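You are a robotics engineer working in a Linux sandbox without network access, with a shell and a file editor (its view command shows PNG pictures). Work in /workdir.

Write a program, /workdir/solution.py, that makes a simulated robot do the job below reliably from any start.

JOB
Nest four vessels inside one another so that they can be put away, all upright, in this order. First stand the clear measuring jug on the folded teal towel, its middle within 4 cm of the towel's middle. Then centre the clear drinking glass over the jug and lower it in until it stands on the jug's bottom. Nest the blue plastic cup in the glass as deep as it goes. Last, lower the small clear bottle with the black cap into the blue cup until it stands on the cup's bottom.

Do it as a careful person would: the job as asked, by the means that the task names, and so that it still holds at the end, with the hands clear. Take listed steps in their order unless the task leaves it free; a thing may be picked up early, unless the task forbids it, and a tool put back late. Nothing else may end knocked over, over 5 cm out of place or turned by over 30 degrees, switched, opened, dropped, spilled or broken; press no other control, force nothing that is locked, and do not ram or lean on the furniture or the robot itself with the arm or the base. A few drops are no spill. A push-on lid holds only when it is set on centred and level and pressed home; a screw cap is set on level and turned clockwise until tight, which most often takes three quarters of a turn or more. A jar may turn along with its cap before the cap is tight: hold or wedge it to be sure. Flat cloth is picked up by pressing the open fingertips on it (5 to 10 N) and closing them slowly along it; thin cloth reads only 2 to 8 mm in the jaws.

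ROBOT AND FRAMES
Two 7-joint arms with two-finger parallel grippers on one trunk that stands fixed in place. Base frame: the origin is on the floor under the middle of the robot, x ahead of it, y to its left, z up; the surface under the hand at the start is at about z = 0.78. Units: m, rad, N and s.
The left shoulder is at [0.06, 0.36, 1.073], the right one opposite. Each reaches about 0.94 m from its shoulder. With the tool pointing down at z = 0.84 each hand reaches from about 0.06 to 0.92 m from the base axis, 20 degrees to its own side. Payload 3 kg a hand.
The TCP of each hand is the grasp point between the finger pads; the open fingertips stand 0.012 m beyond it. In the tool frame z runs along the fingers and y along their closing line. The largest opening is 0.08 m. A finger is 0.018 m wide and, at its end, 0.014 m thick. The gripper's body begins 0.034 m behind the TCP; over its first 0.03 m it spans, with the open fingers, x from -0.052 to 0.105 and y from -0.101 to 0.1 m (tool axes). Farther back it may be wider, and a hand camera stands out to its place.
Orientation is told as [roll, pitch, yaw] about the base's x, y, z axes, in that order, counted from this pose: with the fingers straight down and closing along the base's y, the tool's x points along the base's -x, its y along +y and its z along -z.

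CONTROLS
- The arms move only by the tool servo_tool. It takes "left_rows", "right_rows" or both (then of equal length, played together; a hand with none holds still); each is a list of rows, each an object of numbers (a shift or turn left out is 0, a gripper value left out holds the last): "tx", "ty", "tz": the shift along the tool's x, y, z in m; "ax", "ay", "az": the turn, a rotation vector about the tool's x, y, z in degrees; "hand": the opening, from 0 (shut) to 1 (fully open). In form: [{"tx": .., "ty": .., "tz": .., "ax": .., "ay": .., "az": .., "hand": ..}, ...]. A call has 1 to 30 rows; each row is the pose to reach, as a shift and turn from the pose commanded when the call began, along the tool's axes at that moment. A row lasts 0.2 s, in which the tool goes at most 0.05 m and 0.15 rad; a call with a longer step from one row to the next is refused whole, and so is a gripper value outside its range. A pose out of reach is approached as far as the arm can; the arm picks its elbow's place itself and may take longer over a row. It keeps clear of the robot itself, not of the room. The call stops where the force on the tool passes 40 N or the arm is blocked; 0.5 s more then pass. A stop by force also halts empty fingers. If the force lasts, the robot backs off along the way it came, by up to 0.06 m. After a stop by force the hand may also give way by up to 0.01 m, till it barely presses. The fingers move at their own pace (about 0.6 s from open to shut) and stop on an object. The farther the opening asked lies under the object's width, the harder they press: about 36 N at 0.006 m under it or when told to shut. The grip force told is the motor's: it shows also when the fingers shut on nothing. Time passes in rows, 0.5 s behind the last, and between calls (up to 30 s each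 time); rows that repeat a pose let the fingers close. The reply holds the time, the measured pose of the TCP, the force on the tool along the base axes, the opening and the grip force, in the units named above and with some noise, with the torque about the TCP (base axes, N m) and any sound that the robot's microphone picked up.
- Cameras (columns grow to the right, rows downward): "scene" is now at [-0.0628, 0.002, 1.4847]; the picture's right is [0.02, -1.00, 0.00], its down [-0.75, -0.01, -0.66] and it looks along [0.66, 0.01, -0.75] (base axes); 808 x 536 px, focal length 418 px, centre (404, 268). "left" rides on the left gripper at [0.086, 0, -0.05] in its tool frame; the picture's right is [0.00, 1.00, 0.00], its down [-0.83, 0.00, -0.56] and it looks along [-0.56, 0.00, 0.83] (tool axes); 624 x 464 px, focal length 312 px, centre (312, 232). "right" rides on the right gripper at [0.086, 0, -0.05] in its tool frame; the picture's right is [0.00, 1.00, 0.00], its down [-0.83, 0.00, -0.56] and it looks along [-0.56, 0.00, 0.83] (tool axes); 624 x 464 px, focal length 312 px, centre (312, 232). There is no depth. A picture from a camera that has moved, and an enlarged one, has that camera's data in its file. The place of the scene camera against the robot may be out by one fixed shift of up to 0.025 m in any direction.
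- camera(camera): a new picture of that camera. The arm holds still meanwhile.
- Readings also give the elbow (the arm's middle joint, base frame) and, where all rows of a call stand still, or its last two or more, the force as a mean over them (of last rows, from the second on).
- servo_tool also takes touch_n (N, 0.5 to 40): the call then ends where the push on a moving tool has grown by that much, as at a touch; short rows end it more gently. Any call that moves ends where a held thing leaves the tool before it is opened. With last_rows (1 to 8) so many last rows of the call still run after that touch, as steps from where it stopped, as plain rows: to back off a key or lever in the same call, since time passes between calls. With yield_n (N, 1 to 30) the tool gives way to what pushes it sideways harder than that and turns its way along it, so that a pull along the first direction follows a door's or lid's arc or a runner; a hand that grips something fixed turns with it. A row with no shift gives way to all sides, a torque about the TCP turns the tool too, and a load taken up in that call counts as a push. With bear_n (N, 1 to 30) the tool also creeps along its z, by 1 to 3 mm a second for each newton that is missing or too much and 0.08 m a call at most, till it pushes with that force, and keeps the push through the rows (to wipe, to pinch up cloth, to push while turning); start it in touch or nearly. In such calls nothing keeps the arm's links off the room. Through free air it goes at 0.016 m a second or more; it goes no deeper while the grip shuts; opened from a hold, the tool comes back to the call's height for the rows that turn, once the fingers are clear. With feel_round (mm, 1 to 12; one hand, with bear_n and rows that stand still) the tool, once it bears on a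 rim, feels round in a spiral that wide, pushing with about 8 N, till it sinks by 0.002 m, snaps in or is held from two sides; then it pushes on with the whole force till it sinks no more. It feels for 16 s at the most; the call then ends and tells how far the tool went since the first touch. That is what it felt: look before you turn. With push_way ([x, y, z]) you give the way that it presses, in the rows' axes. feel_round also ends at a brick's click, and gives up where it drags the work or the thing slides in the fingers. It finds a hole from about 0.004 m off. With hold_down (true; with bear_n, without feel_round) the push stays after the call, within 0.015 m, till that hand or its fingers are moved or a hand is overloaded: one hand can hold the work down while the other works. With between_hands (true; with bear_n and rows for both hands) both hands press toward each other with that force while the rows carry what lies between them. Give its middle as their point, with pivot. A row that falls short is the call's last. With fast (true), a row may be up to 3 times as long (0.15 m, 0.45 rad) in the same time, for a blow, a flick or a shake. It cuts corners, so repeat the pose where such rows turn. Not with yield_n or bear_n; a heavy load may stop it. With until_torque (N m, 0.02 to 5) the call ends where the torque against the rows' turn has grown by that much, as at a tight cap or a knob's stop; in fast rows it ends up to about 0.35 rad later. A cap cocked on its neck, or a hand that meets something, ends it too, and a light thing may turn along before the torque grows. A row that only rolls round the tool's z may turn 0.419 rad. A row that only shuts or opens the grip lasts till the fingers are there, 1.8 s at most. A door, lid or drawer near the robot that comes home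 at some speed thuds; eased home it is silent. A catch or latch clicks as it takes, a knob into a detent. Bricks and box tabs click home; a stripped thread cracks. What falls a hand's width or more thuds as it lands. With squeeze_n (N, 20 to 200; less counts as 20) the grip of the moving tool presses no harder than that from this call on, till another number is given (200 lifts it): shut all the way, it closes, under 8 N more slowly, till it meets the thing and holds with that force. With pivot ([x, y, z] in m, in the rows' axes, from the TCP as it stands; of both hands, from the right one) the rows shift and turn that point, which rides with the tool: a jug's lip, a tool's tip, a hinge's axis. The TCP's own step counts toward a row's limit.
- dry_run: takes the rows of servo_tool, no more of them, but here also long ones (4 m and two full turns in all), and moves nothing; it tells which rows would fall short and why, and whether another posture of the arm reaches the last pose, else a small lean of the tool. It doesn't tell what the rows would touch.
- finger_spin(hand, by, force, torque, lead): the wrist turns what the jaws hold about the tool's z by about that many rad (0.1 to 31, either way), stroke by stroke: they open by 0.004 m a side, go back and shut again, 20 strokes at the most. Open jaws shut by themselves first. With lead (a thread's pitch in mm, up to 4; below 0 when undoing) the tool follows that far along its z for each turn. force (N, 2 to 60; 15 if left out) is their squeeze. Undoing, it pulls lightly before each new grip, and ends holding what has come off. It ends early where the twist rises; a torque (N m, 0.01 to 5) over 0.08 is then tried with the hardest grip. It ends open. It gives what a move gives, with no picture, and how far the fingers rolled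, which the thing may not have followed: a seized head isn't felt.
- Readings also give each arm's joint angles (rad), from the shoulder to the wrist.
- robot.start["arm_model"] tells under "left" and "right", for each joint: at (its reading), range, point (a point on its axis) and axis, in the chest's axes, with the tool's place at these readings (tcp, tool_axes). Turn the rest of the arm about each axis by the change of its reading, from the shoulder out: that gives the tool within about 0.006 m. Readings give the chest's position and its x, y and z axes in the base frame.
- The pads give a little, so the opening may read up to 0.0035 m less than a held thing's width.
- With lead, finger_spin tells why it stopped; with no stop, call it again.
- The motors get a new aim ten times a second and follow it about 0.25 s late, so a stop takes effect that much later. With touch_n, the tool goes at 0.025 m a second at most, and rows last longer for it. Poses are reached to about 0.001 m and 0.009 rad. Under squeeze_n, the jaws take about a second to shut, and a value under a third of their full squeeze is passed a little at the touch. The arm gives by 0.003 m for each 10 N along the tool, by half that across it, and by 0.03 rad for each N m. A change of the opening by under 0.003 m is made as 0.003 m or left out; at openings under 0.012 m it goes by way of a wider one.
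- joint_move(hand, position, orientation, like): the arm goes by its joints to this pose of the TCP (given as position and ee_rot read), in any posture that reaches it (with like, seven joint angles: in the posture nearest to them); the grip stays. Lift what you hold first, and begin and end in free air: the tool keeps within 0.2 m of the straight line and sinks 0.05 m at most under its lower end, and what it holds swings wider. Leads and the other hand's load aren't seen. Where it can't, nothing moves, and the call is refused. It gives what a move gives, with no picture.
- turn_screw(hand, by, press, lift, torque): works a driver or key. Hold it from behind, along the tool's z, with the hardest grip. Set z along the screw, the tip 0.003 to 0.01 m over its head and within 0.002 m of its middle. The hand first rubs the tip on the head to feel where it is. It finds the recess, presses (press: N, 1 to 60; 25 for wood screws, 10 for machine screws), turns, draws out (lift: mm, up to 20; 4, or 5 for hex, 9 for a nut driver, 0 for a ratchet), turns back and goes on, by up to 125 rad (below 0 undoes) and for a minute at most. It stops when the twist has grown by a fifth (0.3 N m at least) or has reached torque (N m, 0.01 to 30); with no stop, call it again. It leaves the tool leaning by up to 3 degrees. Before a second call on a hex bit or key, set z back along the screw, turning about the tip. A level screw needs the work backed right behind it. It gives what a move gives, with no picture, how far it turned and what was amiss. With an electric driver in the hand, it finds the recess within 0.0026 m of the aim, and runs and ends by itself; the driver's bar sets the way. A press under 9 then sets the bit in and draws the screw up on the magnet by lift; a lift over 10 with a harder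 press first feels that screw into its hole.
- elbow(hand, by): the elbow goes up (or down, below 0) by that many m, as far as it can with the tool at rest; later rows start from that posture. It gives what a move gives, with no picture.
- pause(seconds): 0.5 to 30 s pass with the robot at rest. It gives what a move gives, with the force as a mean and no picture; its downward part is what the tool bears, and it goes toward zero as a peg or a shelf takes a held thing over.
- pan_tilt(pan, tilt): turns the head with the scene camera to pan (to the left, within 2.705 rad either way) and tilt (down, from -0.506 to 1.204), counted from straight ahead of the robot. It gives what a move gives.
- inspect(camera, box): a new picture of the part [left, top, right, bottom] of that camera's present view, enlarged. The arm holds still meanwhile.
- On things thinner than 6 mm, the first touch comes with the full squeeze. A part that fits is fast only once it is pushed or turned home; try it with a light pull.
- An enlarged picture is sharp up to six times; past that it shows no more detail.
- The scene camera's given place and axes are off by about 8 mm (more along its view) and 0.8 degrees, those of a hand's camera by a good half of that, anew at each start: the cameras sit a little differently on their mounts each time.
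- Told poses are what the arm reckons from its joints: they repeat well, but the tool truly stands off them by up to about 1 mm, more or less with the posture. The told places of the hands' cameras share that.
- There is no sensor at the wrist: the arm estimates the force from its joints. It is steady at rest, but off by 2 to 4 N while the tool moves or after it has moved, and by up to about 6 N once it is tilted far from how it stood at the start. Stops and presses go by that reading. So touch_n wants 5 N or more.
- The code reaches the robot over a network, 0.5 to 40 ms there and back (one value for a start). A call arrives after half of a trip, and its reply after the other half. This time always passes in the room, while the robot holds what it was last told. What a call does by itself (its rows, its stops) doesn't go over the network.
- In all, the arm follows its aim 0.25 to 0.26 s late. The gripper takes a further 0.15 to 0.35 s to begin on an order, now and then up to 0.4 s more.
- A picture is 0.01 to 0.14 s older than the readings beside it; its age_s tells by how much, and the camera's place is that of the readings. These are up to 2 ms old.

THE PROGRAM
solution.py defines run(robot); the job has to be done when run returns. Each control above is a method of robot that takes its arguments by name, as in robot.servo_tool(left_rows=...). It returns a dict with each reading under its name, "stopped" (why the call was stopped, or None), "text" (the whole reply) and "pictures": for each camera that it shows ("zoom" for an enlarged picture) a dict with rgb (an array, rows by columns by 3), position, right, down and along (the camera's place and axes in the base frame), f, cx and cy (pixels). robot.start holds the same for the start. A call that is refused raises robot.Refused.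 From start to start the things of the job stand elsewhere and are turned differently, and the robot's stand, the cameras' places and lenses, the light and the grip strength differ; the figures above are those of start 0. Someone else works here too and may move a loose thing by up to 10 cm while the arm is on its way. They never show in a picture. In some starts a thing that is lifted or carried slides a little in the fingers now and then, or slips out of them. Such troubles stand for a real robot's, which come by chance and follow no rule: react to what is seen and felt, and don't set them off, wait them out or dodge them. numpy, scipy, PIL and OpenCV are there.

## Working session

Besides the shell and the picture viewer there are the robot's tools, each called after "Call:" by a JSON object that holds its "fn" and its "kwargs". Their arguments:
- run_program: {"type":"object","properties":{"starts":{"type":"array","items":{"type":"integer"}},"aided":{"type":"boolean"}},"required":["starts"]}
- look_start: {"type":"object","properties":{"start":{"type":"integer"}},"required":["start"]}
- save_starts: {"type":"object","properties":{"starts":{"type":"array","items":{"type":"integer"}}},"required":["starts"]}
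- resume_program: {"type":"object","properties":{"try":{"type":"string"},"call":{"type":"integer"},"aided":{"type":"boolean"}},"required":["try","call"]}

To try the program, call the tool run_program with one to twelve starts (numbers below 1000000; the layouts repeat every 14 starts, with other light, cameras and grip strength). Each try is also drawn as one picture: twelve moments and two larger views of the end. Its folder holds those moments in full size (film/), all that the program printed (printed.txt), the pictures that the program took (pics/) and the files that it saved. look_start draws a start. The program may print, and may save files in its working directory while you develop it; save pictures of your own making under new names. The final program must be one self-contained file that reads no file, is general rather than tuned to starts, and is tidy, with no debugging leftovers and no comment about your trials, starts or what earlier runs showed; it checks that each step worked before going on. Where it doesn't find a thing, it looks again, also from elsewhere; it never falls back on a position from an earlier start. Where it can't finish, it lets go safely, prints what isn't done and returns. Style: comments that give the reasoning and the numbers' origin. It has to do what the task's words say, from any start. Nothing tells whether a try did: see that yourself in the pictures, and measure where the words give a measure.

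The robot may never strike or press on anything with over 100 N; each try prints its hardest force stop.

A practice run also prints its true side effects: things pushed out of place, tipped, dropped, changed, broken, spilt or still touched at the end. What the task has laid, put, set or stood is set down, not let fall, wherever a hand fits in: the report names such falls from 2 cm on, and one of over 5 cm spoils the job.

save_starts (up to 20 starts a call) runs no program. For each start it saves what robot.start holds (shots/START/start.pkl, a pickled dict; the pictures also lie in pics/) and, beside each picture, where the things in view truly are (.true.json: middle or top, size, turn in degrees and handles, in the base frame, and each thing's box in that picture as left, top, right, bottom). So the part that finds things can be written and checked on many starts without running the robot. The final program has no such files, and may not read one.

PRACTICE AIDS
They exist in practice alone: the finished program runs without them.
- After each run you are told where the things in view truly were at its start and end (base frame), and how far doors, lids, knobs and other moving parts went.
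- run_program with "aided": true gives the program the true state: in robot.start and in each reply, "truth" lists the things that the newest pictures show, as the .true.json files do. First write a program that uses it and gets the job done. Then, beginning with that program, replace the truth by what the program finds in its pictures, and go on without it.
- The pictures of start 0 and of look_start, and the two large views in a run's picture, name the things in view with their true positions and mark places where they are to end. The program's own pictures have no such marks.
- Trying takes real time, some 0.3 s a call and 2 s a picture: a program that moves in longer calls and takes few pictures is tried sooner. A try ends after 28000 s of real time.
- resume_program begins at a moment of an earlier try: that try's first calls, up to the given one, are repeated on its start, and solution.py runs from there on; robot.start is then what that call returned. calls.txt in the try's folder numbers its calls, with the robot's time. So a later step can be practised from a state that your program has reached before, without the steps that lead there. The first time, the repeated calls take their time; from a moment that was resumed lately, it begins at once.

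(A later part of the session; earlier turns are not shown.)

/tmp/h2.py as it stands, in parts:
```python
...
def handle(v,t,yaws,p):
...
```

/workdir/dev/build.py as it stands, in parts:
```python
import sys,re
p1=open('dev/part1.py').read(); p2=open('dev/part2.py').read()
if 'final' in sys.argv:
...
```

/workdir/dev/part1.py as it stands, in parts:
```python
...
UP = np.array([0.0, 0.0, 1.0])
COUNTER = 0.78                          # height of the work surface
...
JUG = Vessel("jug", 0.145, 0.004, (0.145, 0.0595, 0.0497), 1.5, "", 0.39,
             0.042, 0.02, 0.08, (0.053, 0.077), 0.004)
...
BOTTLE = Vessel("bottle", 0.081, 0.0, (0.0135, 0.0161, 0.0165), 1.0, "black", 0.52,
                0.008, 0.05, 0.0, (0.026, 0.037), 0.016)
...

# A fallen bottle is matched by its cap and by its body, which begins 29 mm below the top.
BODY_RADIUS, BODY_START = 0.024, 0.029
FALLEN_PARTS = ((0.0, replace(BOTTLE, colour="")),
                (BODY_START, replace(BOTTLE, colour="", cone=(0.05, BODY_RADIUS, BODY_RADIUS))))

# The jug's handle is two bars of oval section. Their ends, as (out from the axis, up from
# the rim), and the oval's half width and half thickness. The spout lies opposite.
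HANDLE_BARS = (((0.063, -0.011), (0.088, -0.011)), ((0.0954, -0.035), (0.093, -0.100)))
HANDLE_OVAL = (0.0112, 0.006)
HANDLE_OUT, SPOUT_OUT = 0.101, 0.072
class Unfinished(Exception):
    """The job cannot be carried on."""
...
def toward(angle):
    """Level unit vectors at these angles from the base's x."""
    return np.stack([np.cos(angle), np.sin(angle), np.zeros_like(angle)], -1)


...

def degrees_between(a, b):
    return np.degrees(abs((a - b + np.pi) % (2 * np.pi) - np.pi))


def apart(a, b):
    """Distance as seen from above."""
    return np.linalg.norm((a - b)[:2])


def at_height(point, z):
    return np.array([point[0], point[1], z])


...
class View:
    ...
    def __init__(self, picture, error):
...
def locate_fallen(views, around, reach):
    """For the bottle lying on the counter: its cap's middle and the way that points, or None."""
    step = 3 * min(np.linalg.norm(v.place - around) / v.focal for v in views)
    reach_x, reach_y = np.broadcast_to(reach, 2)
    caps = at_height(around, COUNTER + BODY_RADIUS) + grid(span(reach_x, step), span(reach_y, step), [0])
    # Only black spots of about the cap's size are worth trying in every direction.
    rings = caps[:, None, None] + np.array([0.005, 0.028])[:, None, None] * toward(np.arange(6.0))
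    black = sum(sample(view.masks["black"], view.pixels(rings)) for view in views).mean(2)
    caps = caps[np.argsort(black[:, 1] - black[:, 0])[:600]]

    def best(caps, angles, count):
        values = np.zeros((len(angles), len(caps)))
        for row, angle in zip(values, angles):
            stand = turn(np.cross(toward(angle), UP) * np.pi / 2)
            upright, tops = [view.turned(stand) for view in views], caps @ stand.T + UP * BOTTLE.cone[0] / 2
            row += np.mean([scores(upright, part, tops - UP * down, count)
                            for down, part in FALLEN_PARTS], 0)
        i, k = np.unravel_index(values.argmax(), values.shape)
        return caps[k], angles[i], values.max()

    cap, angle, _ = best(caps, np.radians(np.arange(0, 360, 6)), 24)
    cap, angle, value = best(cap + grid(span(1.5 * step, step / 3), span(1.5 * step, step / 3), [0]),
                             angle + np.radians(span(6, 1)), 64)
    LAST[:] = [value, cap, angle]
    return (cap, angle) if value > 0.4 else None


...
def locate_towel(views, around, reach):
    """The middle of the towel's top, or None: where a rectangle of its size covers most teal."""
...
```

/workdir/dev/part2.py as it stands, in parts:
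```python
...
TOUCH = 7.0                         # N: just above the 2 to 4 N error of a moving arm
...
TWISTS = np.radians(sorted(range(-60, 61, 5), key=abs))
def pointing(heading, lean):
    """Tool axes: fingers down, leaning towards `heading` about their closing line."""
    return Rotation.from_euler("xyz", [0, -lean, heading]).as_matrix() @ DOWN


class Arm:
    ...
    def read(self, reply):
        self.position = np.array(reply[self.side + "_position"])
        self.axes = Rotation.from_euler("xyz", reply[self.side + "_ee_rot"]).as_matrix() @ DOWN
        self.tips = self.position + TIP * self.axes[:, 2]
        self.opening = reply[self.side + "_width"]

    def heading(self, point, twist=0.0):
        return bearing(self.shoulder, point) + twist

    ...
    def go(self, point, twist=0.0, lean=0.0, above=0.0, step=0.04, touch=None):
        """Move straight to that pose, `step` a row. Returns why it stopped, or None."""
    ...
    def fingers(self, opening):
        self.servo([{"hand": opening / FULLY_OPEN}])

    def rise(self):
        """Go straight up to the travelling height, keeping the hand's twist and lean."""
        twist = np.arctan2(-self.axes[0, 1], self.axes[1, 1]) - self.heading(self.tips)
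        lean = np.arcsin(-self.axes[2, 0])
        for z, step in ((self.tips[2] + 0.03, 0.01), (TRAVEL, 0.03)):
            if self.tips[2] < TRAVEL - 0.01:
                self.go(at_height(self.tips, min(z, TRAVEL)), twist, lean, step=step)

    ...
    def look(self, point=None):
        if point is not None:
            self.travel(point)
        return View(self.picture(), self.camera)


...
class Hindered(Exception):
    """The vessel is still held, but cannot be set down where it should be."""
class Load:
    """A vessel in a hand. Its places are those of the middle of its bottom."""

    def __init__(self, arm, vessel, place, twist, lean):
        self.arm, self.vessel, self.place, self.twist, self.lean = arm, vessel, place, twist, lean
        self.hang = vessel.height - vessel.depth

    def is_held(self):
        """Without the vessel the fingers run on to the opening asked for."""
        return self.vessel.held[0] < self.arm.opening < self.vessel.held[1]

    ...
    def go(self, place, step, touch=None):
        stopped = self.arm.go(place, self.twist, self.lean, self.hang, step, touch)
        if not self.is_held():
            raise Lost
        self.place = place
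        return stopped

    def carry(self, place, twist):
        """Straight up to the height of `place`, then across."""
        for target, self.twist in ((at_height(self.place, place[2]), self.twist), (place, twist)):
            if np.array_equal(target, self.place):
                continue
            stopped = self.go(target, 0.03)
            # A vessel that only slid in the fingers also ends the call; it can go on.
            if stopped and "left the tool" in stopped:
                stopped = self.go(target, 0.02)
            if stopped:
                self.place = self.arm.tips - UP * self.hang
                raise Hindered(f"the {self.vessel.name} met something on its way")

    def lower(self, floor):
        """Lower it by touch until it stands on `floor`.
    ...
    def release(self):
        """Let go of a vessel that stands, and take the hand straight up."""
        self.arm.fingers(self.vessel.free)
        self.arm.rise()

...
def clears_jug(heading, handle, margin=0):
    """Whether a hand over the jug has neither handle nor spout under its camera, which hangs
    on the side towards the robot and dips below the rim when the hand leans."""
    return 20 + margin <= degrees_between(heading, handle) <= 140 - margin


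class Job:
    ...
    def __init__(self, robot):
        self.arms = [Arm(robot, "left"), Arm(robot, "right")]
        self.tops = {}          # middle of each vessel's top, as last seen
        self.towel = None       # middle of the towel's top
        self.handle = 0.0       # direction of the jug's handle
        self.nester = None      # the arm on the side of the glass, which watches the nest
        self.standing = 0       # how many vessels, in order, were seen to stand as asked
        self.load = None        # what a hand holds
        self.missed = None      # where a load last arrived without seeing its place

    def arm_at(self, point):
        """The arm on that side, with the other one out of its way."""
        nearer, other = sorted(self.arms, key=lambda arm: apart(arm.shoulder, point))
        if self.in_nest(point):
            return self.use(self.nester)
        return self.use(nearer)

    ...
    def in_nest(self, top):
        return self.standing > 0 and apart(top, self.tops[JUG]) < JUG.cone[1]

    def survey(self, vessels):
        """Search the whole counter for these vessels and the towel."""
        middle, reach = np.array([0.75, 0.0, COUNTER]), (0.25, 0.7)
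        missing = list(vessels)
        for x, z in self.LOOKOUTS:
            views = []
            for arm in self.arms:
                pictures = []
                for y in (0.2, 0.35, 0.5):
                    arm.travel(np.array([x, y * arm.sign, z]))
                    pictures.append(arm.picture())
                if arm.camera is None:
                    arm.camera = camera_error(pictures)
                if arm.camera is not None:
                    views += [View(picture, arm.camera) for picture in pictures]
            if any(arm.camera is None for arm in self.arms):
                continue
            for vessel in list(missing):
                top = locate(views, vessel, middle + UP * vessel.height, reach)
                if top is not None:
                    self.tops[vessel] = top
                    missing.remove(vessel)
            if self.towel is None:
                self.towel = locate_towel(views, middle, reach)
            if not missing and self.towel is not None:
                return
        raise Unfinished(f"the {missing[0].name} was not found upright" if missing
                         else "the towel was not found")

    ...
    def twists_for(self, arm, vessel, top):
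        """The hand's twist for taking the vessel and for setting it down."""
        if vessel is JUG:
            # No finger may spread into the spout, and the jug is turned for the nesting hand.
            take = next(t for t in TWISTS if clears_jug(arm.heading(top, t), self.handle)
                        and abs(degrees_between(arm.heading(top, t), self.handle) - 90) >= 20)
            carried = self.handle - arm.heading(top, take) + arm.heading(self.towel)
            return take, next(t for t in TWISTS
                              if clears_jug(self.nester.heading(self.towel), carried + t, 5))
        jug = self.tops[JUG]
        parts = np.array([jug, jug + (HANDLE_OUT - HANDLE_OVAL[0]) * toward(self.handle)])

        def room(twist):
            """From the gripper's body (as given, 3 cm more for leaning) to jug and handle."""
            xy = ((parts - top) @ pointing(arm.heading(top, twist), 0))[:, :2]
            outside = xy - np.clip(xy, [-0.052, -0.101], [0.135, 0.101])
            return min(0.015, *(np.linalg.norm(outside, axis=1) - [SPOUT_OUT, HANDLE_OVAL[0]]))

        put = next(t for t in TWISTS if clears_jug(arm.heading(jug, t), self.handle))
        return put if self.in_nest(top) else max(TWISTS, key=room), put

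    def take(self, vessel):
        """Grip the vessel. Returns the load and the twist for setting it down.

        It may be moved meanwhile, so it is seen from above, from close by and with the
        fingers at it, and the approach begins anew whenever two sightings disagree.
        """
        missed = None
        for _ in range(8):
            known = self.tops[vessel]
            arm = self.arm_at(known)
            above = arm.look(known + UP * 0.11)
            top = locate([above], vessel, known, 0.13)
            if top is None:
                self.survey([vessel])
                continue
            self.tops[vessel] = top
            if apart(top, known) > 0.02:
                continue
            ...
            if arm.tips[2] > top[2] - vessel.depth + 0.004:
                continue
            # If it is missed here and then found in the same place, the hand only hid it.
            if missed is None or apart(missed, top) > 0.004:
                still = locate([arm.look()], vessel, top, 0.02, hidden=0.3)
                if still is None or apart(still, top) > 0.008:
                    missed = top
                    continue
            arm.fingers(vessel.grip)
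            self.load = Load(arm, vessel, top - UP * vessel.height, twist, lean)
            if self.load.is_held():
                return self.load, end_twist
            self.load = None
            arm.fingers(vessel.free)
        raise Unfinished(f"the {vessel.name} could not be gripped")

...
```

```bash
cd /workdir && python3 - <<'EOF'
s=open('dev/part1.py').read()
def rep(a,b):
    global s
    assert s.count(a)==1,(s.count(a),a)
    s=s.replace(a,b)
rep('''# A fallen bottle is matched by its cap and by its body, which begins 29 mm below the top.
BODY_RADIUS, BODY_START = 0.024, 0.029
FALLEN_PARTS = ((0.0, replace(BOTTLE, colour="")),
                (BODY_START, replace(BOTTLE, colour="", cone=(0.05, BODY_RADIUS, BODY_RADIUS))))
''','''# A fallen bottle is matched by its cap and by its body, which begins 29 mm below the top.
# Seen from the side, their flanks are the sharpest edges.
BODY_RADIUS = 0.024
FALLEN_PARTS = ((0.0, replace(BOTTLE, colour="", flanks=2.0)),
                (0.029, replace(BOTTLE, colour="", flanks=5.0, cone=(0.052, BODY_RADIUS, BODY_RADIUS))))
FALLEN_MATCH = 0.48
''')
rep("if value > 0.4 else None","if value > FALLEN_MATCH else None")
rep('''def degrees_between(a, b):
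    return np.degrees(abs((a - b + np.pi) % (2 * np.pi) - np.pi))
''','''def wrapped(angle):
    return (angle + np.pi) % (2 * np.pi) - np.pi


def degrees_between(a, b):
    return np.degrees(abs(wrapped(a - b)))
''')
open('dev/part1.py','w').write(s)

s=open('dev/part2.py').read()
rep('''    def __init__(self, arm, vessel, place, twist, lean):
        self.arm, self.vessel, self.place, self.twist, self.lean = arm, vessel, place, twist, lean
        self.hang = vessel.height - vessel.depth
''','''    def __init__(self, arm, vessel, place, twist, lean):
        self.arm, self.vessel, self.place, self.twist, self.lean = arm, vessel, place, twist, lean
        self.hang = arm.tips[2] - place[2]      # how far that lies below the fingertips
''')
rep('''        self.load = None        # what a hand holds
''','''        self.load = None        # what a hand holds
        self.fallen = None      # cap and direction of the bottle, while it lies on its side
''')
rep('''            if self.towel is None:
                self.towel = locate_towel(views, middle, reach)
''','''            if missing == [BOTTLE] and BOTTLE in self.tops:
                self.fallen = locate_fallen(views, middle, reach)
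                missing = [] if self.fallen else missing
            if self.towel is None:
                self.towel = locate_towel(views, middle, reach)
''')
a=s.index("        jug = self.tops[JUG]\n        parts ="); b=s.index('    def take(self')
s=s[:a]+'''        put = next(t for t in TWISTS if clears_jug(arm.heading(self.tops[JUG], t), self.handle))
        return put if self.in_nest(top) else max(TWISTS, key=lambda t: self.room(arm, top, t)), put

    def room(self, arm, point, twist):
        """From the gripper's body (as given, 3 cm more for leaning) to the jug and its handle.

        More than 1.5 cm is not needed, and counts as no better.
        """
        jug = self.tops[JUG]
        parts = np.array([jug, jug + (HANDLE_OUT - HANDLE_OVAL[0]) * toward(self.handle)])
        xy = ((parts - point) @ pointing(arm.heading(point, twist), 0))[:, :2]
        outside = xy - np.clip(xy, [-0.052, -0.101], [0.135, 0.101])
        return min(0.015, *(np.linalg.norm(outside, axis=1) - [SPOUT_OUT, HANDLE_OVAL[0]]))

    def grip(self, arm, vessel, place, twist, lean):
        """Shut or spread the fingers on the vessel. Returns whether they hold it."""
        arm.fingers(vessel.grip)
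        self.load = Load(arm, vessel, place, twist, lean)
        if not self.load.is_held():
            self.load = None
            arm.fingers(vessel.free)
        return self.load is not None

    def take_fallen(self, arm, cap, angle, twist, lean):
        """Pinch the lying bottle's cap, closing across it. Returns whether it is held."""
        along = pointing(arm.heading(cap, twist), lean)[:, 2]
        arm.rise()
        arm.go(cap + UP * 0.2, twist / 2)
        arm.go(cap - 0.06 * along, twist, lean)
        near = locate_fallen([arm.look()], cap, 0.02)
        if near is None or apart(near[0], cap) > 0.01 or degrees_between(near[1], angle) > 10:
            return False
        arm.fingers(0.06)
        # This puts the pads on the cap's axis, and 2 mm further from the bottle's shoulder.
        tips = near[0] + 0.009 * along + 0.002 * toward(angle)
        arm.go(tips, twist, lean, step=0.01, touch=TOUCH + 2)
        return (np.linalg.norm(arm.tips - tips) < 0.004
                and self.grip(arm, BOTTLE, at_height(tips, COUNTER), twist, lean))

    def right_bottle(self):
        """Take the fallen bottle one step towards standing where it stood, which is clear.

        A quarter turn of the hand rights it, from leaning 40 degrees back to 50 forwards:
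        at both ends the gripper's body stays 1.7 cm above the counter. The hand can lean
        back only across the arm's heading, so the bottle is first laid that way.
        """
        (cap, angle), self.fallen = self.fallen, None
        home, arm = at_height(self.tops[BOTTLE], COUNTER), self.arm_at(cap)
        across = arm.sign * np.pi / 2       # its cap, and so the leaning hand, away from the nest
        twist = wrapped(angle - arm.heading(cap))
        if apart(cap, home) < 0.03 and degrees_between(twist, across) < 15:
            if not self.take_fallen(arm, cap, angle, twist, np.radians(-40)):
                return
            load = self.load
            load.carry(load.place + UP * 0.09, twist)
            load.lean, load.hang = np.radians(50), BOTTLE.height - 0.012
            load.swing(home + UP * 0.04, 0.0)
        else:
            # Either way round will do, as far as the wrist turns and the jug leaves room.
            ways = [(t, end) for t, end in ((twist, across), (wrapped(twist + np.pi), -across))
                    if abs(t) < np.radians(120) and self.room(arm, cap, t) > 0.005]
            if not ways:
                raise Unfinished("the bottle lies too close to the jug to be picked up")
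            twist, end = min(ways, key=lambda way: abs(way[0]))
            if not self.take_fallen(arm, cap, angle, twist, 0.0):
                return
            load = self.load
            load.carry(home + UP * 0.07, 0.0)
            load.swing(load.place, end)
        load.lower(home)
        load.release()
        self.load = None

'''+s[b:]
rep('''    def carry(self, place, twist):
        """Straight up to the height of `place`, then across."""
        for target, self.twist in ((at_height(self.place, place[2]), self.twist), (place, twist)):
            if np.array_equal(target, self.place):
                continue
            stopped = self.go(target, 0.03)
            # A vessel that only slid in the fingers also ends the call; it can go on.
            if stopped and "left the tool" in stopped:
                stopped = self.go(target, 0.02)
            if stopped:
                self.place = self.arm.tips - UP * self.hang
                raise Hindered(f"the {self.vessel.name} met something on its way")
''','''    def swing(self, place, twist):
        """Straight there through free air."""
        self.twist = twist
        stopped = self.go(place, 0.03)
        # A vessel that only slid in the fingers also ends the call; it can go on.
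        if stopped and "left the tool" in stopped:
            stopped = self.go(place, 0.02)
        if stopped:
            self.place = self.arm.tips - UP * self.hang
            raise Hindered(f"the {self.vessel.name} met something on its way")

    def carry(self, place, twist):
        """Straight up to the height of `place`, then across."""
        if place[2] != self.place[2]:
            self.swing(at_height(self.place, place[2]), self.twist)
        if apart(place, self.place) or twist != self.twist:
            self.swing(place, twist)
''')
rep('''        for _ in range(8):
            known = self.tops[vessel]
''','''        for _ in range(10):
            if self.fallen:
                self.right_bottle()
            known = self.tops[vessel]
''')
rep('''            arm.fingers(vessel.grip)
            self.load = Load(arm, vessel, top - UP * vessel.height, twist, lean)
            if self.load.is_held():
                return self.load, end_twist
            self.load = None
            arm.fingers(vessel.free)
''','''            if self.grip(arm, vessel, top - UP * vessel.height, twist, lean):
                return self.load, end_twist
''')
open('dev/part2.py','w').write(s)
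EOF
sed -n '/    def take(self/,/    def review/p' dev/part2.py
```

```text
    def take(self, vessel):
        """Grip the vessel. Returns the load and the twist for setting it down.

        It may be moved meanwhile, so it is seen from above, from close by and with the
        fingers at it, and the approach begins anew whenever two sightings disagree.
        """
        missed = None
        for _ in range(10):
            if self.fallen:
                self.right_bottle()
            known = self.tops[vessel]
            arm = self.arm_at(known)
            above = arm.look(known + UP * 0.11)
            top = locate([above], vessel, known, 0.13)
            if top is None:
                self.survey([vessel])
                continue
            self.tops[vessel] = top
            if apart(top, known) > 0.02:
                continue
            if vessel is BOTTLE and self.in_nest(top):
                raise Unfinished("the bottle is askew in the nest, where no finger gets round it")
            if vessel is JUG:
                # From straight above, a handle that points at the robot is out of the picture.
                aside = arm.look(top + UP * 0.16 - 0.1 * toward(arm.heading(top, 0.8)))
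                self.handle = handle_direction([above, aside], top)
            twist, end_twist = self.twists_for(arm, vessel, top)
            # One lean serves both ends, so that the vessel is upright at both.
            end = self.floor_for(vessel) + UP * (vessel.height - vessel.depth + 0.02)
            lean = max(arm.pose(top + UP * (0.01 - vessel.depth), twist)[2], arm.pose(end, end_twist)[2])

            arm.go(top + UP * 0.045, twist, lean)
            top = locate([arm.look()], vessel, top, 0.02)
            if top is None or apart(top, self.tops[vessel]) > 0.006:
                continue
            self.tops[vessel] = top
            arm.fingers(vessel.free)
            arm.go(top + UP * 0.012, twist, lean, step=0.02)
            arm.go(top - UP * vessel.depth, twist, lean, step=0.01, touch=TOUCH + 2)
            if arm.tips[2] > top[2] - vessel.depth + 0.004:
                continue
            # If it is missed here and then found in the same place, the hand only hid it.
            if missed is None or apart(missed, top) > 0.004:
                still = locate([arm.look()], vessel, top, 0.02, hidden=0.3)
                if still is None or apart(still, top) > 0.008:
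                    missed = top
                    continue
            if self.grip(arm, vessel, top - UP * vessel.height, twist, lean):
                return self.load, end_twist
        raise Unfinished(f"the {vessel.name} could not be gripped")

    def move(self, vessel):
        """Fetch the vessel and set it where it belongs, or else back where it stood."""
        load, twist = self.take(vessel)
        origin, first_twist, arm = load.place, load.twist, load.arm
        if vessel is JUG:
            self.handle += arm.heading(self.towel, twist) - arm.heading(origin, first_twist)
        floor = self.floor_for(vessel)
        # High enough to clear the towel or the jug's rim even after sliding in the fingers.
        height = self.towel[2] + (0.035 if vessel is JUG else JUG.height + 0.022)
        try:
            try:
                self.bring(load, at_height(floor, height), twist)
                load.lower(floor)
                load.release_in_cup() if vessel is BOTTLE else load.release()
                self.tops[vessel] = floor + UP * vessel.height
            except Hindered as why:
                print(f"Putting it back: {why}.")
                load.carry(at_height(origin, height), first_twist)
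                load.lower(origin)
                load.release()
        except Lost:
            print(f"The {vessel.name} slipped out of the fingers.")
        self.load = None
        return floor

    def bring(self, load, place, twist):
        """Carry the load over the towel or the nest, and see that this is still in its place."""
        arm = load.arm
        heading = arm.heading(place)
        # Where load and lean hide the view, it is free from a jug's width aside and a bit back.
        aside = 0.12 * toward(heading + arm.sign * np.pi / 2) - 0.04 * toward(heading)
        for offset in (0, aside):
            load.carry(place + offset, twist)
            if load.vessel is JUG:
                now = locate_towel([arm.look()], self.towel, 0.12)
                seen = now is not None and apart(now, self.towel) < 0.02
            else:
                now = locate([arm.look()], JUG, self.tops[JUG], 0.015, hidden=0.1)
                seen = now is not None and apart(now, self.tops[JUG]) < 0.005
            if seen:
                break
        # If it was missed before and the empty hand has found it there since, it is only hidden.
        if not seen and (self.missed is None or apart(self.missed, place) > 0.01):
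            self.missed = place
            if load.vessel is JUG:
                self.towel = None
            raise Hindered(f"the place for the {load.vessel.name} is not seen where it was")
        self.missed = None
        load.carry(place, twist)

    def review(self, vessel, floor):
```

```bash
cd /workdir && ls && ls runs && cat dev/build.py && cat dev/shim.py && wc -l dev/part1.py dev/part2.py
```

```text
dev
pics
runs
shots
solution.py
start0
002_start0
003_start0
004_start0
005_start0
005_start10
006_start12
006_start6
007_start0
007_start1
007_start2
007_start3
007_start4
007_start5
007_start8
008_start0
008_start10
008_start13
008_start4
008_start7
009_start14
009_start19
009_start26
010_start19
011_start14
011_start15
011_start19
011_start26
012_start14
013_start14
014_start16
014_start17
014_start18
014_start20
014_start21
014_start22
014_start23
014_start24
014_start25
014_start27
015_start23
016_start23
017_start23
018_start23
import sys,re
p1=open('dev/part1.py').read(); p2=open('dev/part2.py').read()
if 'final' in sys.argv:
    p1=''.join(l for l in p1.splitlines(True) if 'LAST' not in l); src=p1+p2
else: src=p1+p2+open('dev/shim.py').read()
open('solution.py','w').write(src); compile(src,'s','exec')

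# ---- development logging ----
_LOG = open('log.txt', 'w')
def _log(*a): print(*a, file=_LOG, flush=True)
_f = lambda v: np.round(v, 4).tolist() if v is not None else None
_servo, _go, _locate, _towel, _handle, _cam, _pic = Arm.servo, Arm.go, locate, locate_towel, handle_direction, camera_error, Arm.picture
def _s(self, rows, **o):
    reply = self.robot.servo_tool(**{self.side + "_rows": rows}, **o); self.read(reply); self._r = reply
    if 'tx' not in rows[0]: _log(self.side, 'fingers', round(rows[0].get('hand', 0) * 0.08, 4), 'tipz %.4f' % self.tips[2], '->', self.opening, 'F', reply[self.side + '_contact_force'], 't', reply['t'], reply['stopped'] or '')
    return reply['stopped']
def _g(self, point, twist=0.0, lean=0.0, above=0.0, step=0.04, touch=None):
    p, _, l = self.pose(point, twist, lean, above); st = _go(self, point, twist, lean, above, step, touch)
    _log(self.side, 'go', _f(point), 'tw %.0f lean %.1f/%.1f' % tuple(np.degrees([twist, lean, l])), 'err', np.round((self.position - p) * 1e3, 1).tolist(), 'tipz %.4f' % self.tips[2], 'w', self.opening, 'F', self._r[self.side + '_contact_force'], 't', self._r['t'], (st or '')[17:75])
    return st
def locate(views, vessel, around, reach, rise=0.0, hidden=0.0):
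    r = _locate(views, vessel, around, reach, rise, hidden); _log('   see', vessel.name, len(views), reach, _f(r), 'score %.2f' % LAST[0]); return r
def locate_towel(*a):
    r = _towel(*a); _log('   see towel', _f(r), 'score %.2f' % LAST[0]); return r
def handle_direction(*a):
    r = _handle(*a); _log('   handle %.0f' % np.degrees(r)); return r
def camera_error(p):
    r = _cam(p); _log('   camera', _f(r)); return r
def _p(self):
    _log('   picture', self.side); return _pic(self)
Arm.servo, Arm.go, Arm.picture = _s, _g, _p
  366 dev/part1.py
  550 dev/part2.py
  916 total
```

```bash
cd /workdir && cat dev/part2.py
```

```text
# ------------------------------------------------------------------------------ motion

TIP = 0.012                         # the fingertips stand this far beyond the TCP
DOWN = np.diag([-1.0, 1.0, -1.0])   # the tool's axes at orientation [0, 0, 0]
TOUCH = 7.0                         # N: just above the 2 to 4 N error of a moving arm
# An empty hand travels with its tips 5 cm above the jug's rim on the towel.
TRAVEL = COUNTER + TOWEL_SIZE[2] + JUG.height + 0.05
# Turns of the hand about the vertical, away from facing outwards, the smallest first.
TWISTS = np.radians(sorted(range(-60, 61, 5), key=abs))


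def pointing(heading, lean):
    """Tool axes: fingers down, leaning towards `heading` about their closing line."""
    return Rotation.from_euler("xyz", [0, -lean, heading]).as_matrix() @ DOWN


class Arm:
    """One arm with its gripper and camera."""

    def __init__(self, robot, side):
        self.robot, self.side = robot, side
        self.sign = 1 if side == "left" else -1
        self.shoulder = np.array([0.06, 0.36 * self.sign, 1.073])
        self.camera = None
        self.read(robot.start)

    def read(self, reply):
        self.position = np.array(reply[self.side + "_position"])
        self.axes = Rotation.from_euler("xyz", reply[self.side + "_ee_rot"]).as_matrix() @ DOWN
        self.tips = self.position + TIP * self.axes[:, 2]
        self.opening = reply[self.side + "_width"]

    def heading(self, point, twist=0.0):
        return bearing(self.shoulder, point) + twist

    def reaches(self, position, axes):
        """Whether the wrist stays in reach. By the arm model it lies 0.207 m behind the TCP
        and 0.088 m off the tool's axis, and the stretched arm ends just beyond 0.712 m."""
        wrist = position - 0.207 * axes[:, 2] - self.shoulder
        along = wrist @ axes[:, 2]
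        return np.hypot(along, np.linalg.norm(wrist - along * axes[:, 2]) - 0.088) < 0.712

    def pose(self, point, twist=0.0, lean=0.0, above=0.0):
        """TCP position, axes and lean that put the fingertips `above` over `point`.

        Where that is out of reach, hand and load lean further outwards about `point`.
        """
        heading = self.heading(point, twist)
        for more in np.radians(np.arange(0, 35, 0.5)):
            axes = pointing(heading, lean + more)
            position = point - above * pointing(heading, more)[:, 2] - TIP * axes[:, 2]
            if self.reaches(position, axes):
                break
        return position, axes, lean + more

    def go(self, point, twist=0.0, lean=0.0, above=0.0, step=0.04, touch=None):
        """Move straight to that pose, `step` a row. Returns why it stopped, or None."""
        position, axes, _ = self.pose(point, twist, lean, above)
        shift = self.axes.T @ (position - self.position)
        rotation = Rotation.from_matrix(self.axes.T @ axes).as_rotvec()
        needed = max(np.linalg.norm(shift) / step, np.linalg.norm(rotation) / 0.14)
        count = int(np.clip(np.ceil(needed), 1, 30))
        whole = dict(zip(("tx", "ty", "tz", "ax", "ay", "az"), np.r_[shift, np.degrees(rotation)]))
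        rows = [{key: float(value * (k + 1) / count) for key, value in whole.items()}
                for k in range(count)]
        return self.servo(rows, **({"touch_n": touch} if touch else {}))

    def servo(self, rows, **options):
        reply = self.robot.servo_tool(**{self.side + "_rows": rows}, **options)
        self.read(reply)
        return reply["stopped"]

    def fingers(self, opening):
        self.servo([{"hand": opening / FULLY_OPEN}])

    def rise(self):
        """Go straight up to the travelling height, keeping the hand's twist and lean."""
        twist = np.arctan2(-self.axes[0, 1], self.axes[1, 1]) - self.heading(self.tips)
        lean = np.arcsin(-self.axes[2, 0])
        for z, step in ((self.tips[2] + 0.03, 0.01), (TRAVEL, 0.03)):
            if self.tips[2] < TRAVEL - 0.01:
                self.go(at_height(self.tips, min(z, TRAVEL)), twist, lean, step=step)

    def travel(self, point):
        """Take the empty hand there over everything, and open it to clear the camera's view."""
        self.rise()
        if self.go(at_height(point, max(point[2], TRAVEL))):
            raise Unfinished(f"the {self.side} arm was stopped on its way")
        if self.opening < FULLY_OPEN - 0.002:
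            self.fingers(FULLY_OPEN)
        if self.opening < FULLY_OPEN - 0.01:
            raise Unfinished(f"something hangs on the {self.side} fingers")

    def park(self):
        self.travel(np.array([0.55, 0.42 * self.sign, 1.18]))

    def picture(self):
        return self.robot.camera(camera=self.side)["pictures"][self.side]

    def look(self, point=None):
        if point is not None:
            self.travel(point)
        return View(self.picture(), self.camera)


class Lost(Exception):
    """The vessel has slipped out of the fingers."""


class Hindered(Exception):
    """The vessel is still held, but cannot be set down where it should be."""


class Load:
    """A vessel in a hand. Its places are those of the middle of its bottom."""

    def __init__(self, arm, vessel, place, twist, lean):
        self.arm, self.vessel, self.place, self.twist, self.lean = arm, vessel, place, twist, lean
        self.hang = arm.tips[2] - place[2]      # how far that lies below the fingertips

    def is_held(self):
        """Without the vessel the fingers run on to the opening asked for."""
        return self.vessel.held[0] < self.arm.opening < self.vessel.held[1]

    def over(self, floor):
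        return self.arm.tips[2] - self.hang - floor[2]

    def go(self, place, step, touch=None):
        stopped = self.arm.go(place, self.twist, self.lean, self.hang, step, touch)
        if not self.is_held():
            raise Lost
        self.place = place
        return stopped

    def swing(self, place, twist):
        """Straight there through free air."""
        self.twist = twist
        stopped = self.go(place, 0.03)
        # A vessel that only slid in the fingers also ends the call; it can go on.
        if stopped and "left the tool" in stopped:
            stopped = self.go(place, 0.02)
        if stopped:
            self.place = self.arm.tips - UP * self.hang
            raise Hindered(f"the {self.vessel.name} met something on its way")

    def carry(self, place, twist):
        """Straight up to the height of `place`, then across."""
        if place[2] != self.place[2]:
            self.swing(at_height(self.place, place[2]), self.twist)
        if apart(place, self.place) or twist != self.twist:
            self.swing(place, twist)

    def lower(self, floor):
        """Lower it by touch until it stands on `floor`.

        If it touches too early, a finger is most likely on a rim: the fit is tightest
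        along the closing line, so it tries again a little to either side.
        """
        # Leaning fingers are off the middle at the rim above their tips, and meet it sooner.
        gap = self.vessel.gap + 0.025 * np.sin(self.lean)
        for attempt, nudge in enumerate((0, 0.0015, -0.0015, 0.003, -0.003, 0)):
            aim = floor + nudge * self.arm.axes[:, 1]
            if attempt:
                self.go(aim + UP * (self.over(floor) + 0.004), 0.004)
            # The last 3.4 cm, where fingers meet rims, go in short rows for a gentle touch.
            touched = self.over(floor) > 0.04 and self.go(aim + UP * 0.034, 0.01, TOUCH)
            if not touched and not self.go(aim - UP * 0.012, 0.003, TOUCH):
                raise Hindered(f"nothing was felt under the {self.vessel.name}")
            if self.over(floor) < gap:
                return
        # If it has slid in the fingers, it hangs lower by up to the grip's depth.
        if self.over(floor) > gap + min(self.vessel.depth, 0.02):
            raise Hindered(f"the {self.vessel.name} did not go down far enough")

    def release(self):
        """Let go of a vessel that stands, and take the hand straight up."""
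        self.arm.fingers(self.vessel.free)
        self.arm.rise()

    def release_in_cup(self):
        """Let go of the bottle where the fingers' roots are wedged in the glass's rim.

        They open 1.3 mm further for each mm that the hand goes back up, as far as the cup's
        wall. That the cap has sunk away from their ridged pads shows in their closing past it.
        """
        for lift in (0.0025, 0.0015, 0.0015, 0.002):
            self.arm.servo([{"tz": -lift}])
            self.arm.fingers(CUP.grip)
            self.arm.fingers(0.02)
            if not self.is_held():
                return self.arm.rise()
        raise Hindered("the bottle stays in the fingers")


# --------------------------------------------------------------------------------- job

def clears_jug(heading, handle, margin=0):
    """Whether a hand over the jug has neither handle nor spout under its camera, which hangs
    on the side towards the robot and dips below the rim when the hand leans."""
    return 20 + margin <= degrees_between(heading, handle) <= 140 - margin


class Job:
    """What is known about the things, and the steps that nest them."""

    # Fingertip x and z of the rows of places from which the counter is searched.
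    LOOKOUTS = ((0.62, 1.16), (0.52, 1.22), (0.70, 1.12))

    def __init__(self, robot):
        self.arms = [Arm(robot, "left"), Arm(robot, "right")]
        self.tops = {}          # middle of each vessel's top, as last seen
        self.towel = None       # middle of the towel's top
        self.handle = 0.0       # direction of the jug's handle
        self.nester = None      # the arm on the side of the glass, which watches the nest
        self.standing = 0       # how many vessels, in order, were seen to stand as asked
        self.load = None        # what a hand holds
        self.fallen = None      # cap and direction of the bottle, while it lies on its side
        self.missed = None      # where a load last arrived without seeing its place

    def arm_at(self, point):
        """The arm on that side, with the other one out of its way."""
        nearer, other = sorted(self.arms, key=lambda arm: apart(arm.shoulder, point))
        if self.in_nest(point):
            return self.use(self.nester)
        return self.use(nearer)

    def use(self, arm):
        for other in self.arms:
            if other is not arm and other.tips[1] * other.sign < 0.4:
                other.park()
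        return arm

    def in_nest(self, top):
        return self.standing > 0 and apart(top, self.tops[JUG]) < JUG.cone[1]

    def survey(self, vessels):
        """Search the whole counter for these vessels and the towel."""
        middle, reach = np.array([0.75, 0.0, COUNTER]), (0.25, 0.7)
        missing = list(vessels)
        for x, z in self.LOOKOUTS:
            views = []
            for arm in self.arms:
                pictures = []
                for y in (0.2, 0.35, 0.5):
                    arm.travel(np.array([x, y * arm.sign, z]))
                    pictures.append(arm.picture())
                if arm.camera is None:
                    arm.camera = camera_error(pictures)
                if arm.camera is not None:
                    views += [View(picture, arm.camera) for picture in pictures]
            if any(arm.camera is None for arm in self.arms):
                continue
            for vessel in list(missing):
                top = locate(views, vessel, middle + UP * vessel.height, reach)
                if top is not None:
                    self.tops[vessel] = top
                    missing.remove(vessel)
            if missing == [BOTTLE] and BOTTLE in self.tops:
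                self.fallen = locate_fallen(views, middle, reach)
                missing = [] if self.fallen else missing
            if self.towel is None:
                self.towel = locate_towel(views, middle, reach)
            if not missing and self.towel is not None:
                return
        raise Unfinished(f"the {missing[0].name} was not found upright" if missing
                         else "the towel was not found")

    def floor_for(self, vessel):
        """Where the middle of the vessel's bottom belongs."""
        if vessel is not JUG:
            outer = ORDER[ORDER.index(vessel) - 1]
            return self.tops[outer] + UP * (outer.floor - outer.height)
        # A far towel makes the hand lean. Of the 4 cm allowed, 1.7 go towards the nesting
        # arm, 0.7 to the doubt whether the handle counts for the jug's middle, and the
        # rest is left for the towel's uneven outline.
        inwards = np.clip(apart(self.towel, self.nester.shoulder) - 0.77, 0, 0.017)
        return (self.towel - inwards * toward(self.nester.heading(self.towel))
                - (HANDLE_OUT - SPOUT_OUT) / 4 * toward(self.handle))

    def twists_for(self, arm, vessel, top):
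        """The hand's twist for taking the vessel and for setting it down."""
        if vessel is JUG:
            # No finger may spread into the spout, and the jug is turned for the nesting hand.
            take = next(t for t in TWISTS if clears_jug(arm.heading(top, t), self.handle)
                        and abs(degrees_between(arm.heading(top, t), self.handle) - 90) >= 20)
            carried = self.handle - arm.heading(top, take) + arm.heading(self.towel)
            return take, next(t for t in TWISTS
                              if clears_jug(self.nester.heading(self.towel), carried + t, 5))
        put = next(t for t in TWISTS if clears_jug(arm.heading(self.tops[JUG], t), self.handle))
        return put if self.in_nest(top) else max(TWISTS, key=lambda t: self.room(arm, top, t)), put

    def room(self, arm, point, twist):
        """From the gripper's body (as given, 3 cm more for leaning) to the jug and its handle.

        More than 1.5 cm is not needed, and counts as no better.
        """
        jug = self.tops[JUG]
        parts = np.array([jug, jug + (HANDLE_OUT - HANDLE_OVAL[0]) * toward(self.handle)])
        xy = ((parts - point) @ pointing(arm.heading(point, twist), 0))[:, :2]
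        outside = xy - np.clip(xy, [-0.052, -0.101], [0.135, 0.101])
        return min(0.015, *(np.linalg.norm(outside, axis=1) - [SPOUT_OUT, HANDLE_OVAL[0]]))

    def grip(self, arm, vessel, place, twist, lean):
        """Shut or spread the fingers on the vessel. Returns whether they hold it."""
        arm.fingers(vessel.grip)
        self.load = Load(arm, vessel, place, twist, lean)
        if not self.load.is_held():
            self.load = None
            arm.fingers(vessel.free)
        return self.load is not None

    def take_fallen(self, arm, cap, angle, twist, lean):
        """Pinch the lying bottle's cap, closing across it. Returns whether it is held."""
        along = pointing(arm.heading(cap, twist), lean)[:, 2]
        arm.rise()
        arm.go(cap + UP * 0.2, twist / 2)
        arm.go(cap - 0.06 * along, twist, lean)
        near = locate_fallen([arm.look()], cap, 0.02)
        if near is None or apart(near[0], cap) > 0.01 or degrees_between(near[1], angle) > 10:
            return False
        arm.fingers(0.06)
        # This puts the pads on the cap's axis, and 2 mm further from the bottle's shoulder.
        tips = near[0] + 0.009 * along + 0.002 * toward(angle)
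        arm.go(tips, twist, lean, step=0.01, touch=TOUCH + 2)
        return (np.linalg.norm(arm.tips - tips) < 0.004
                and self.grip(arm, BOTTLE, at_height(tips, COUNTER), twist, lean))

    def right_bottle(self):
        """Take the fallen bottle one step towards standing where it stood, which is clear.

        A quarter turn of the hand rights it, from leaning 40 degrees back to 50 forwards:
        at both ends the gripper's body stays 1.7 cm above the counter. The hand can lean
        back only across the arm's heading, so the bottle is first laid that way.
        """
        (cap, angle), self.fallen = self.fallen, None
        home, arm = at_height(self.tops[BOTTLE], COUNTER), self.arm_at(cap)
        across = arm.sign * np.pi / 2       # its cap, and so the leaning hand, away from the nest
        twist = wrapped(angle - arm.heading(cap))
        if apart(cap, home) < 0.03 and degrees_between(twist, across) < 15:
            if not self.take_fallen(arm, cap, angle, twist, np.radians(-40)):
                return
            load = self.load
            load.carry(load.place + UP * 0.09, twist)
            load.lean, load.hang = np.radians(50), BOTTLE.height - 0.012
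            load.swing(home + UP * 0.04, 0.0)
        else:
            # Either way round will do, as far as the wrist turns and the jug leaves room.
            ways = [(t, end) for t, end in ((twist, across), (wrapped(twist + np.pi), -across))
                    if abs(t) < np.radians(120) and self.room(arm, cap, t) > 0.005]
            if not ways:
                raise Unfinished("the bottle lies too close to the jug to be picked up")
            twist, end = min(ways, key=lambda way: abs(way[0]))
            if not self.take_fallen(arm, cap, angle, twist, 0.0):
                return
            load = self.load
            load.carry(home + UP * 0.07, 0.0)
            load.swing(load.place, end)
        load.lower(home)
        load.release()
        self.load = None

    def take(self, vessel):
        """Grip the vessel. Returns the load and the twist for setting it down.

        It may be moved meanwhile, so it is seen from above, from close by and with the
        fingers at it, and the approach begins anew whenever two sightings disagree.
        """
        missed = None
        for _ in range(10):
            if self.fallen:
                self.right_bottle()
            known = self.tops[vessel]
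            arm = self.arm_at(known)
            above = arm.look(known + UP * 0.11)
            top = locate([above], vessel, known, 0.13)
            if top is None:
                self.survey([vessel])
                continue
            self.tops[vessel] = top
            if apart(top, known) > 0.02:
                continue
            if vessel is BOTTLE and self.in_nest(top):
                raise Unfinished("the bottle is askew in the nest, where no finger gets round it")
            if vessel is JUG:
                # From straight above, a handle that points at the robot is out of the picture.
                aside = arm.look(top + UP * 0.16 - 0.1 * toward(arm.heading(top, 0.8)))
                self.handle = handle_direction([above, aside], top)
            twist, end_twist = self.twists_for(arm, vessel, top)
            # One lean serves both ends, so that the vessel is upright at both.
            end = self.floor_for(vessel) + UP * (vessel.height - vessel.depth + 0.02)
            lean = max(arm.pose(top + UP * (0.01 - vessel.depth), twist)[2], arm.pose(end, end_twist)[2])

            arm.go(top + UP * 0.045, twist, lean)
            top = locate([arm.look()], vessel, top, 0.02)
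            if top is None or apart(top, self.tops[vessel]) > 0.006:
                continue
            self.tops[vessel] = top
            arm.fingers(vessel.free)
            arm.go(top + UP * 0.012, twist, lean, step=0.02)
            arm.go(top - UP * vessel.depth, twist, lean, step=0.01, touch=TOUCH + 2)
            if arm.tips[2] > top[2] - vessel.depth + 0.004:
                continue
            # If it is missed here and then found in the same place, the hand only hid it.
            if missed is None or apart(missed, top) > 0.004:
                still = locate([arm.look()], vessel, top, 0.02, hidden=0.3)
                if still is None or apart(still, top) > 0.008:
                    missed = top
                    continue
            if self.grip(arm, vessel, top - UP * vessel.height, twist, lean):
                return self.load, end_twist
        raise Unfinished(f"the {vessel.name} could not be gripped")

    def move(self, vessel):
        """Fetch the vessel and set it where it belongs, or else back where it stood."""
        load, twist = self.take(vessel)
        origin, first_twist, arm = load.place, load.twist, load.arm
        if vessel is JUG:
            self.handle += arm.heading(self.towel, twist) - arm.heading(origin, first_twist)
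        floor = self.floor_for(vessel)
        # High enough to clear the towel or the jug's rim even after sliding in the fingers.
        height = self.towel[2] + (0.035 if vessel is JUG else JUG.height + 0.022)
        try:
            try:
                self.bring(load, at_height(floor, height), twist)
                load.lower(floor)
                load.release_in_cup() if vessel is BOTTLE else load.release()
                self.tops[vessel] = floor + UP * vessel.height
            except Hindered as why:
                print(f"Putting it back: {why}.")
                load.carry(at_height(origin, height), first_twist)
                load.lower(origin)
                load.release()
        except Lost:
            print(f"The {vessel.name} slipped out of the fingers.")
        self.load = None
        return floor

    def bring(self, load, place, twist):
        """Carry the load over the towel or the nest, and see that this is still in its place."""
        arm = load.arm
        heading = arm.heading(place)
        # Where load and lean hide the view, it is free from a jug's width aside and a bit back.
        aside = 0.12 * toward(heading + arm.sign * np.pi / 2) - 0.04 * toward(heading)
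        for offset in (0, aside):
            load.carry(place + offset, twist)
            if load.vessel is JUG:
                now = locate_towel([arm.look()], self.towel, 0.12)
                seen = now is not None and apart(now, self.towel) < 0.02
            else:
                now = locate([arm.look()], JUG, self.tops[JUG], 0.015, hidden=0.1)
                seen = now is not None and apart(now, self.tops[JUG]) < 0.005
            if seen:
                break
        # If it was missed before and the empty hand has found it there since, it is only hidden.
        if not seen and (self.missed is None or apart(self.missed, place) > 0.01):
            self.missed = place
            if load.vessel is JUG:
                self.towel = None
            raise Hindered(f"the place for the {load.vessel.name} is not seen where it was")
        self.missed = None
        load.carry(place, twist)

    def review(self, vessel, floor):
        """Measure the nest up to this vessel, and count how many stand as asked."""
        if self.towel is None:
            self.survey([])
        arm, self.standing = self.use(self.nester), 0
        jug = floor + UP * JUG.height if vessel is JUG else self.tops[JUG]
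        for reach in (0.02, 0.13, 0.02):
            views = [arm.look(jug + UP * 0.045)]
            views.append(arm.look(jug + UP * 0.1 - 0.03 * toward(arm.heading(jug, 0.8))))
            found = locate(views, JUG, jug, reach)
            if found is not None and apart(found, jug) < 0.03:
                break
            if found is not None:
                jug = found
        else:
            if vessel is JUG:
                return
            raise Unfinished("the jug is no longer seen on the towel")
        self.tops[JUG], self.handle = found, handle_direction(views, found)
        if vessel is JUG:
            towel = locate_towel(views, self.towel, 0.12)
            if towel is not None and apart(towel, self.towel) > 0.02:
                self.towel = towel
        if self.jug_off_middle() > 0.032 and vessel is JUG:
            return
        self.standing = 1
        for inner in ORDER[1:ORDER.index(vessel) + 1]:
            seat = self.floor_for(inner) + UP * inner.height
            top = locate(views, inner, seat, 0.025, rise=0.02)
            if top is None:
                return
            # Too high by less than this, a vessel cannot be told from one that stands.
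            if top[2] > seat[2] + 0.007:
                self.tops[inner] = top
                return
            # With its height known, the nearer view alone gives the place most exactly.
            near = locate(views[:1], inner, at_height(top, seat[2]), 0.006, hidden=0.3)
            self.tops[inner] = at_height(top, seat[2]) if near is None else near
            if inner is vessel and apart(self.tops[inner], seat) > 0.01:
                return
            self.standing += 1

    def jug_off_middle(self):
        """From the towel's middle to the jug's axis or to its middle with the handle."""
        axis = self.tops[JUG]
        with_handle = axis + (HANDLE_OUT - SPOUT_OUT) / 2 * toward(self.handle)
        return max(apart(axis, self.towel), apart(with_handle, self.towel))

    def work(self):
        self.survey(ORDER)
        self.nester = self.arm_at(self.tops[GLASS])
        for _ in range(3 * len(ORDER)):
            vessel = ORDER[self.standing]
            self.review(vessel, self.move(vessel))
            if self.standing == len(ORDER):
                return
        raise Unfinished("too many attempts")

    def clear_hands(self):
        """Set down what is still held, straight below, and take both hands away."""
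        if self.load:
            self.load.arm.go(at_height(self.load.place, COUNTER - 0.005), self.load.twist,
                             self.load.lean, self.load.hang, 0.005, TOUCH)
            tight = self.load.vessel is BOTTLE and self.in_nest(self.load.place)
            self.load.release_in_cup() if tight else self.load.release()
        for arm in self.arms:
            arm.park()


def run(robot):
    job = Job(robot)
    try:
        job.work()
    except (Unfinished, Hindered, robot.Refused) as why:
        print(f"Stopped: {why}.")
    try:
        job.clear_hands()
    except (Unfinished, Hindered, robot.Refused) as why:
        print(f"The hands are not clear: {why}.")
    left = [vessel.name for vessel in ORDER[job.standing:]]
    if left:
        print("Not done: " + ", ".join(left) + " not in place.")
    elif job.jug_off_middle() > 0.04:
        print("Not done: the vessels are nested, but the jug is off the towel's middle.")
    else:
        print("Done: bottle in cup in glass in jug, on the towel.")
```

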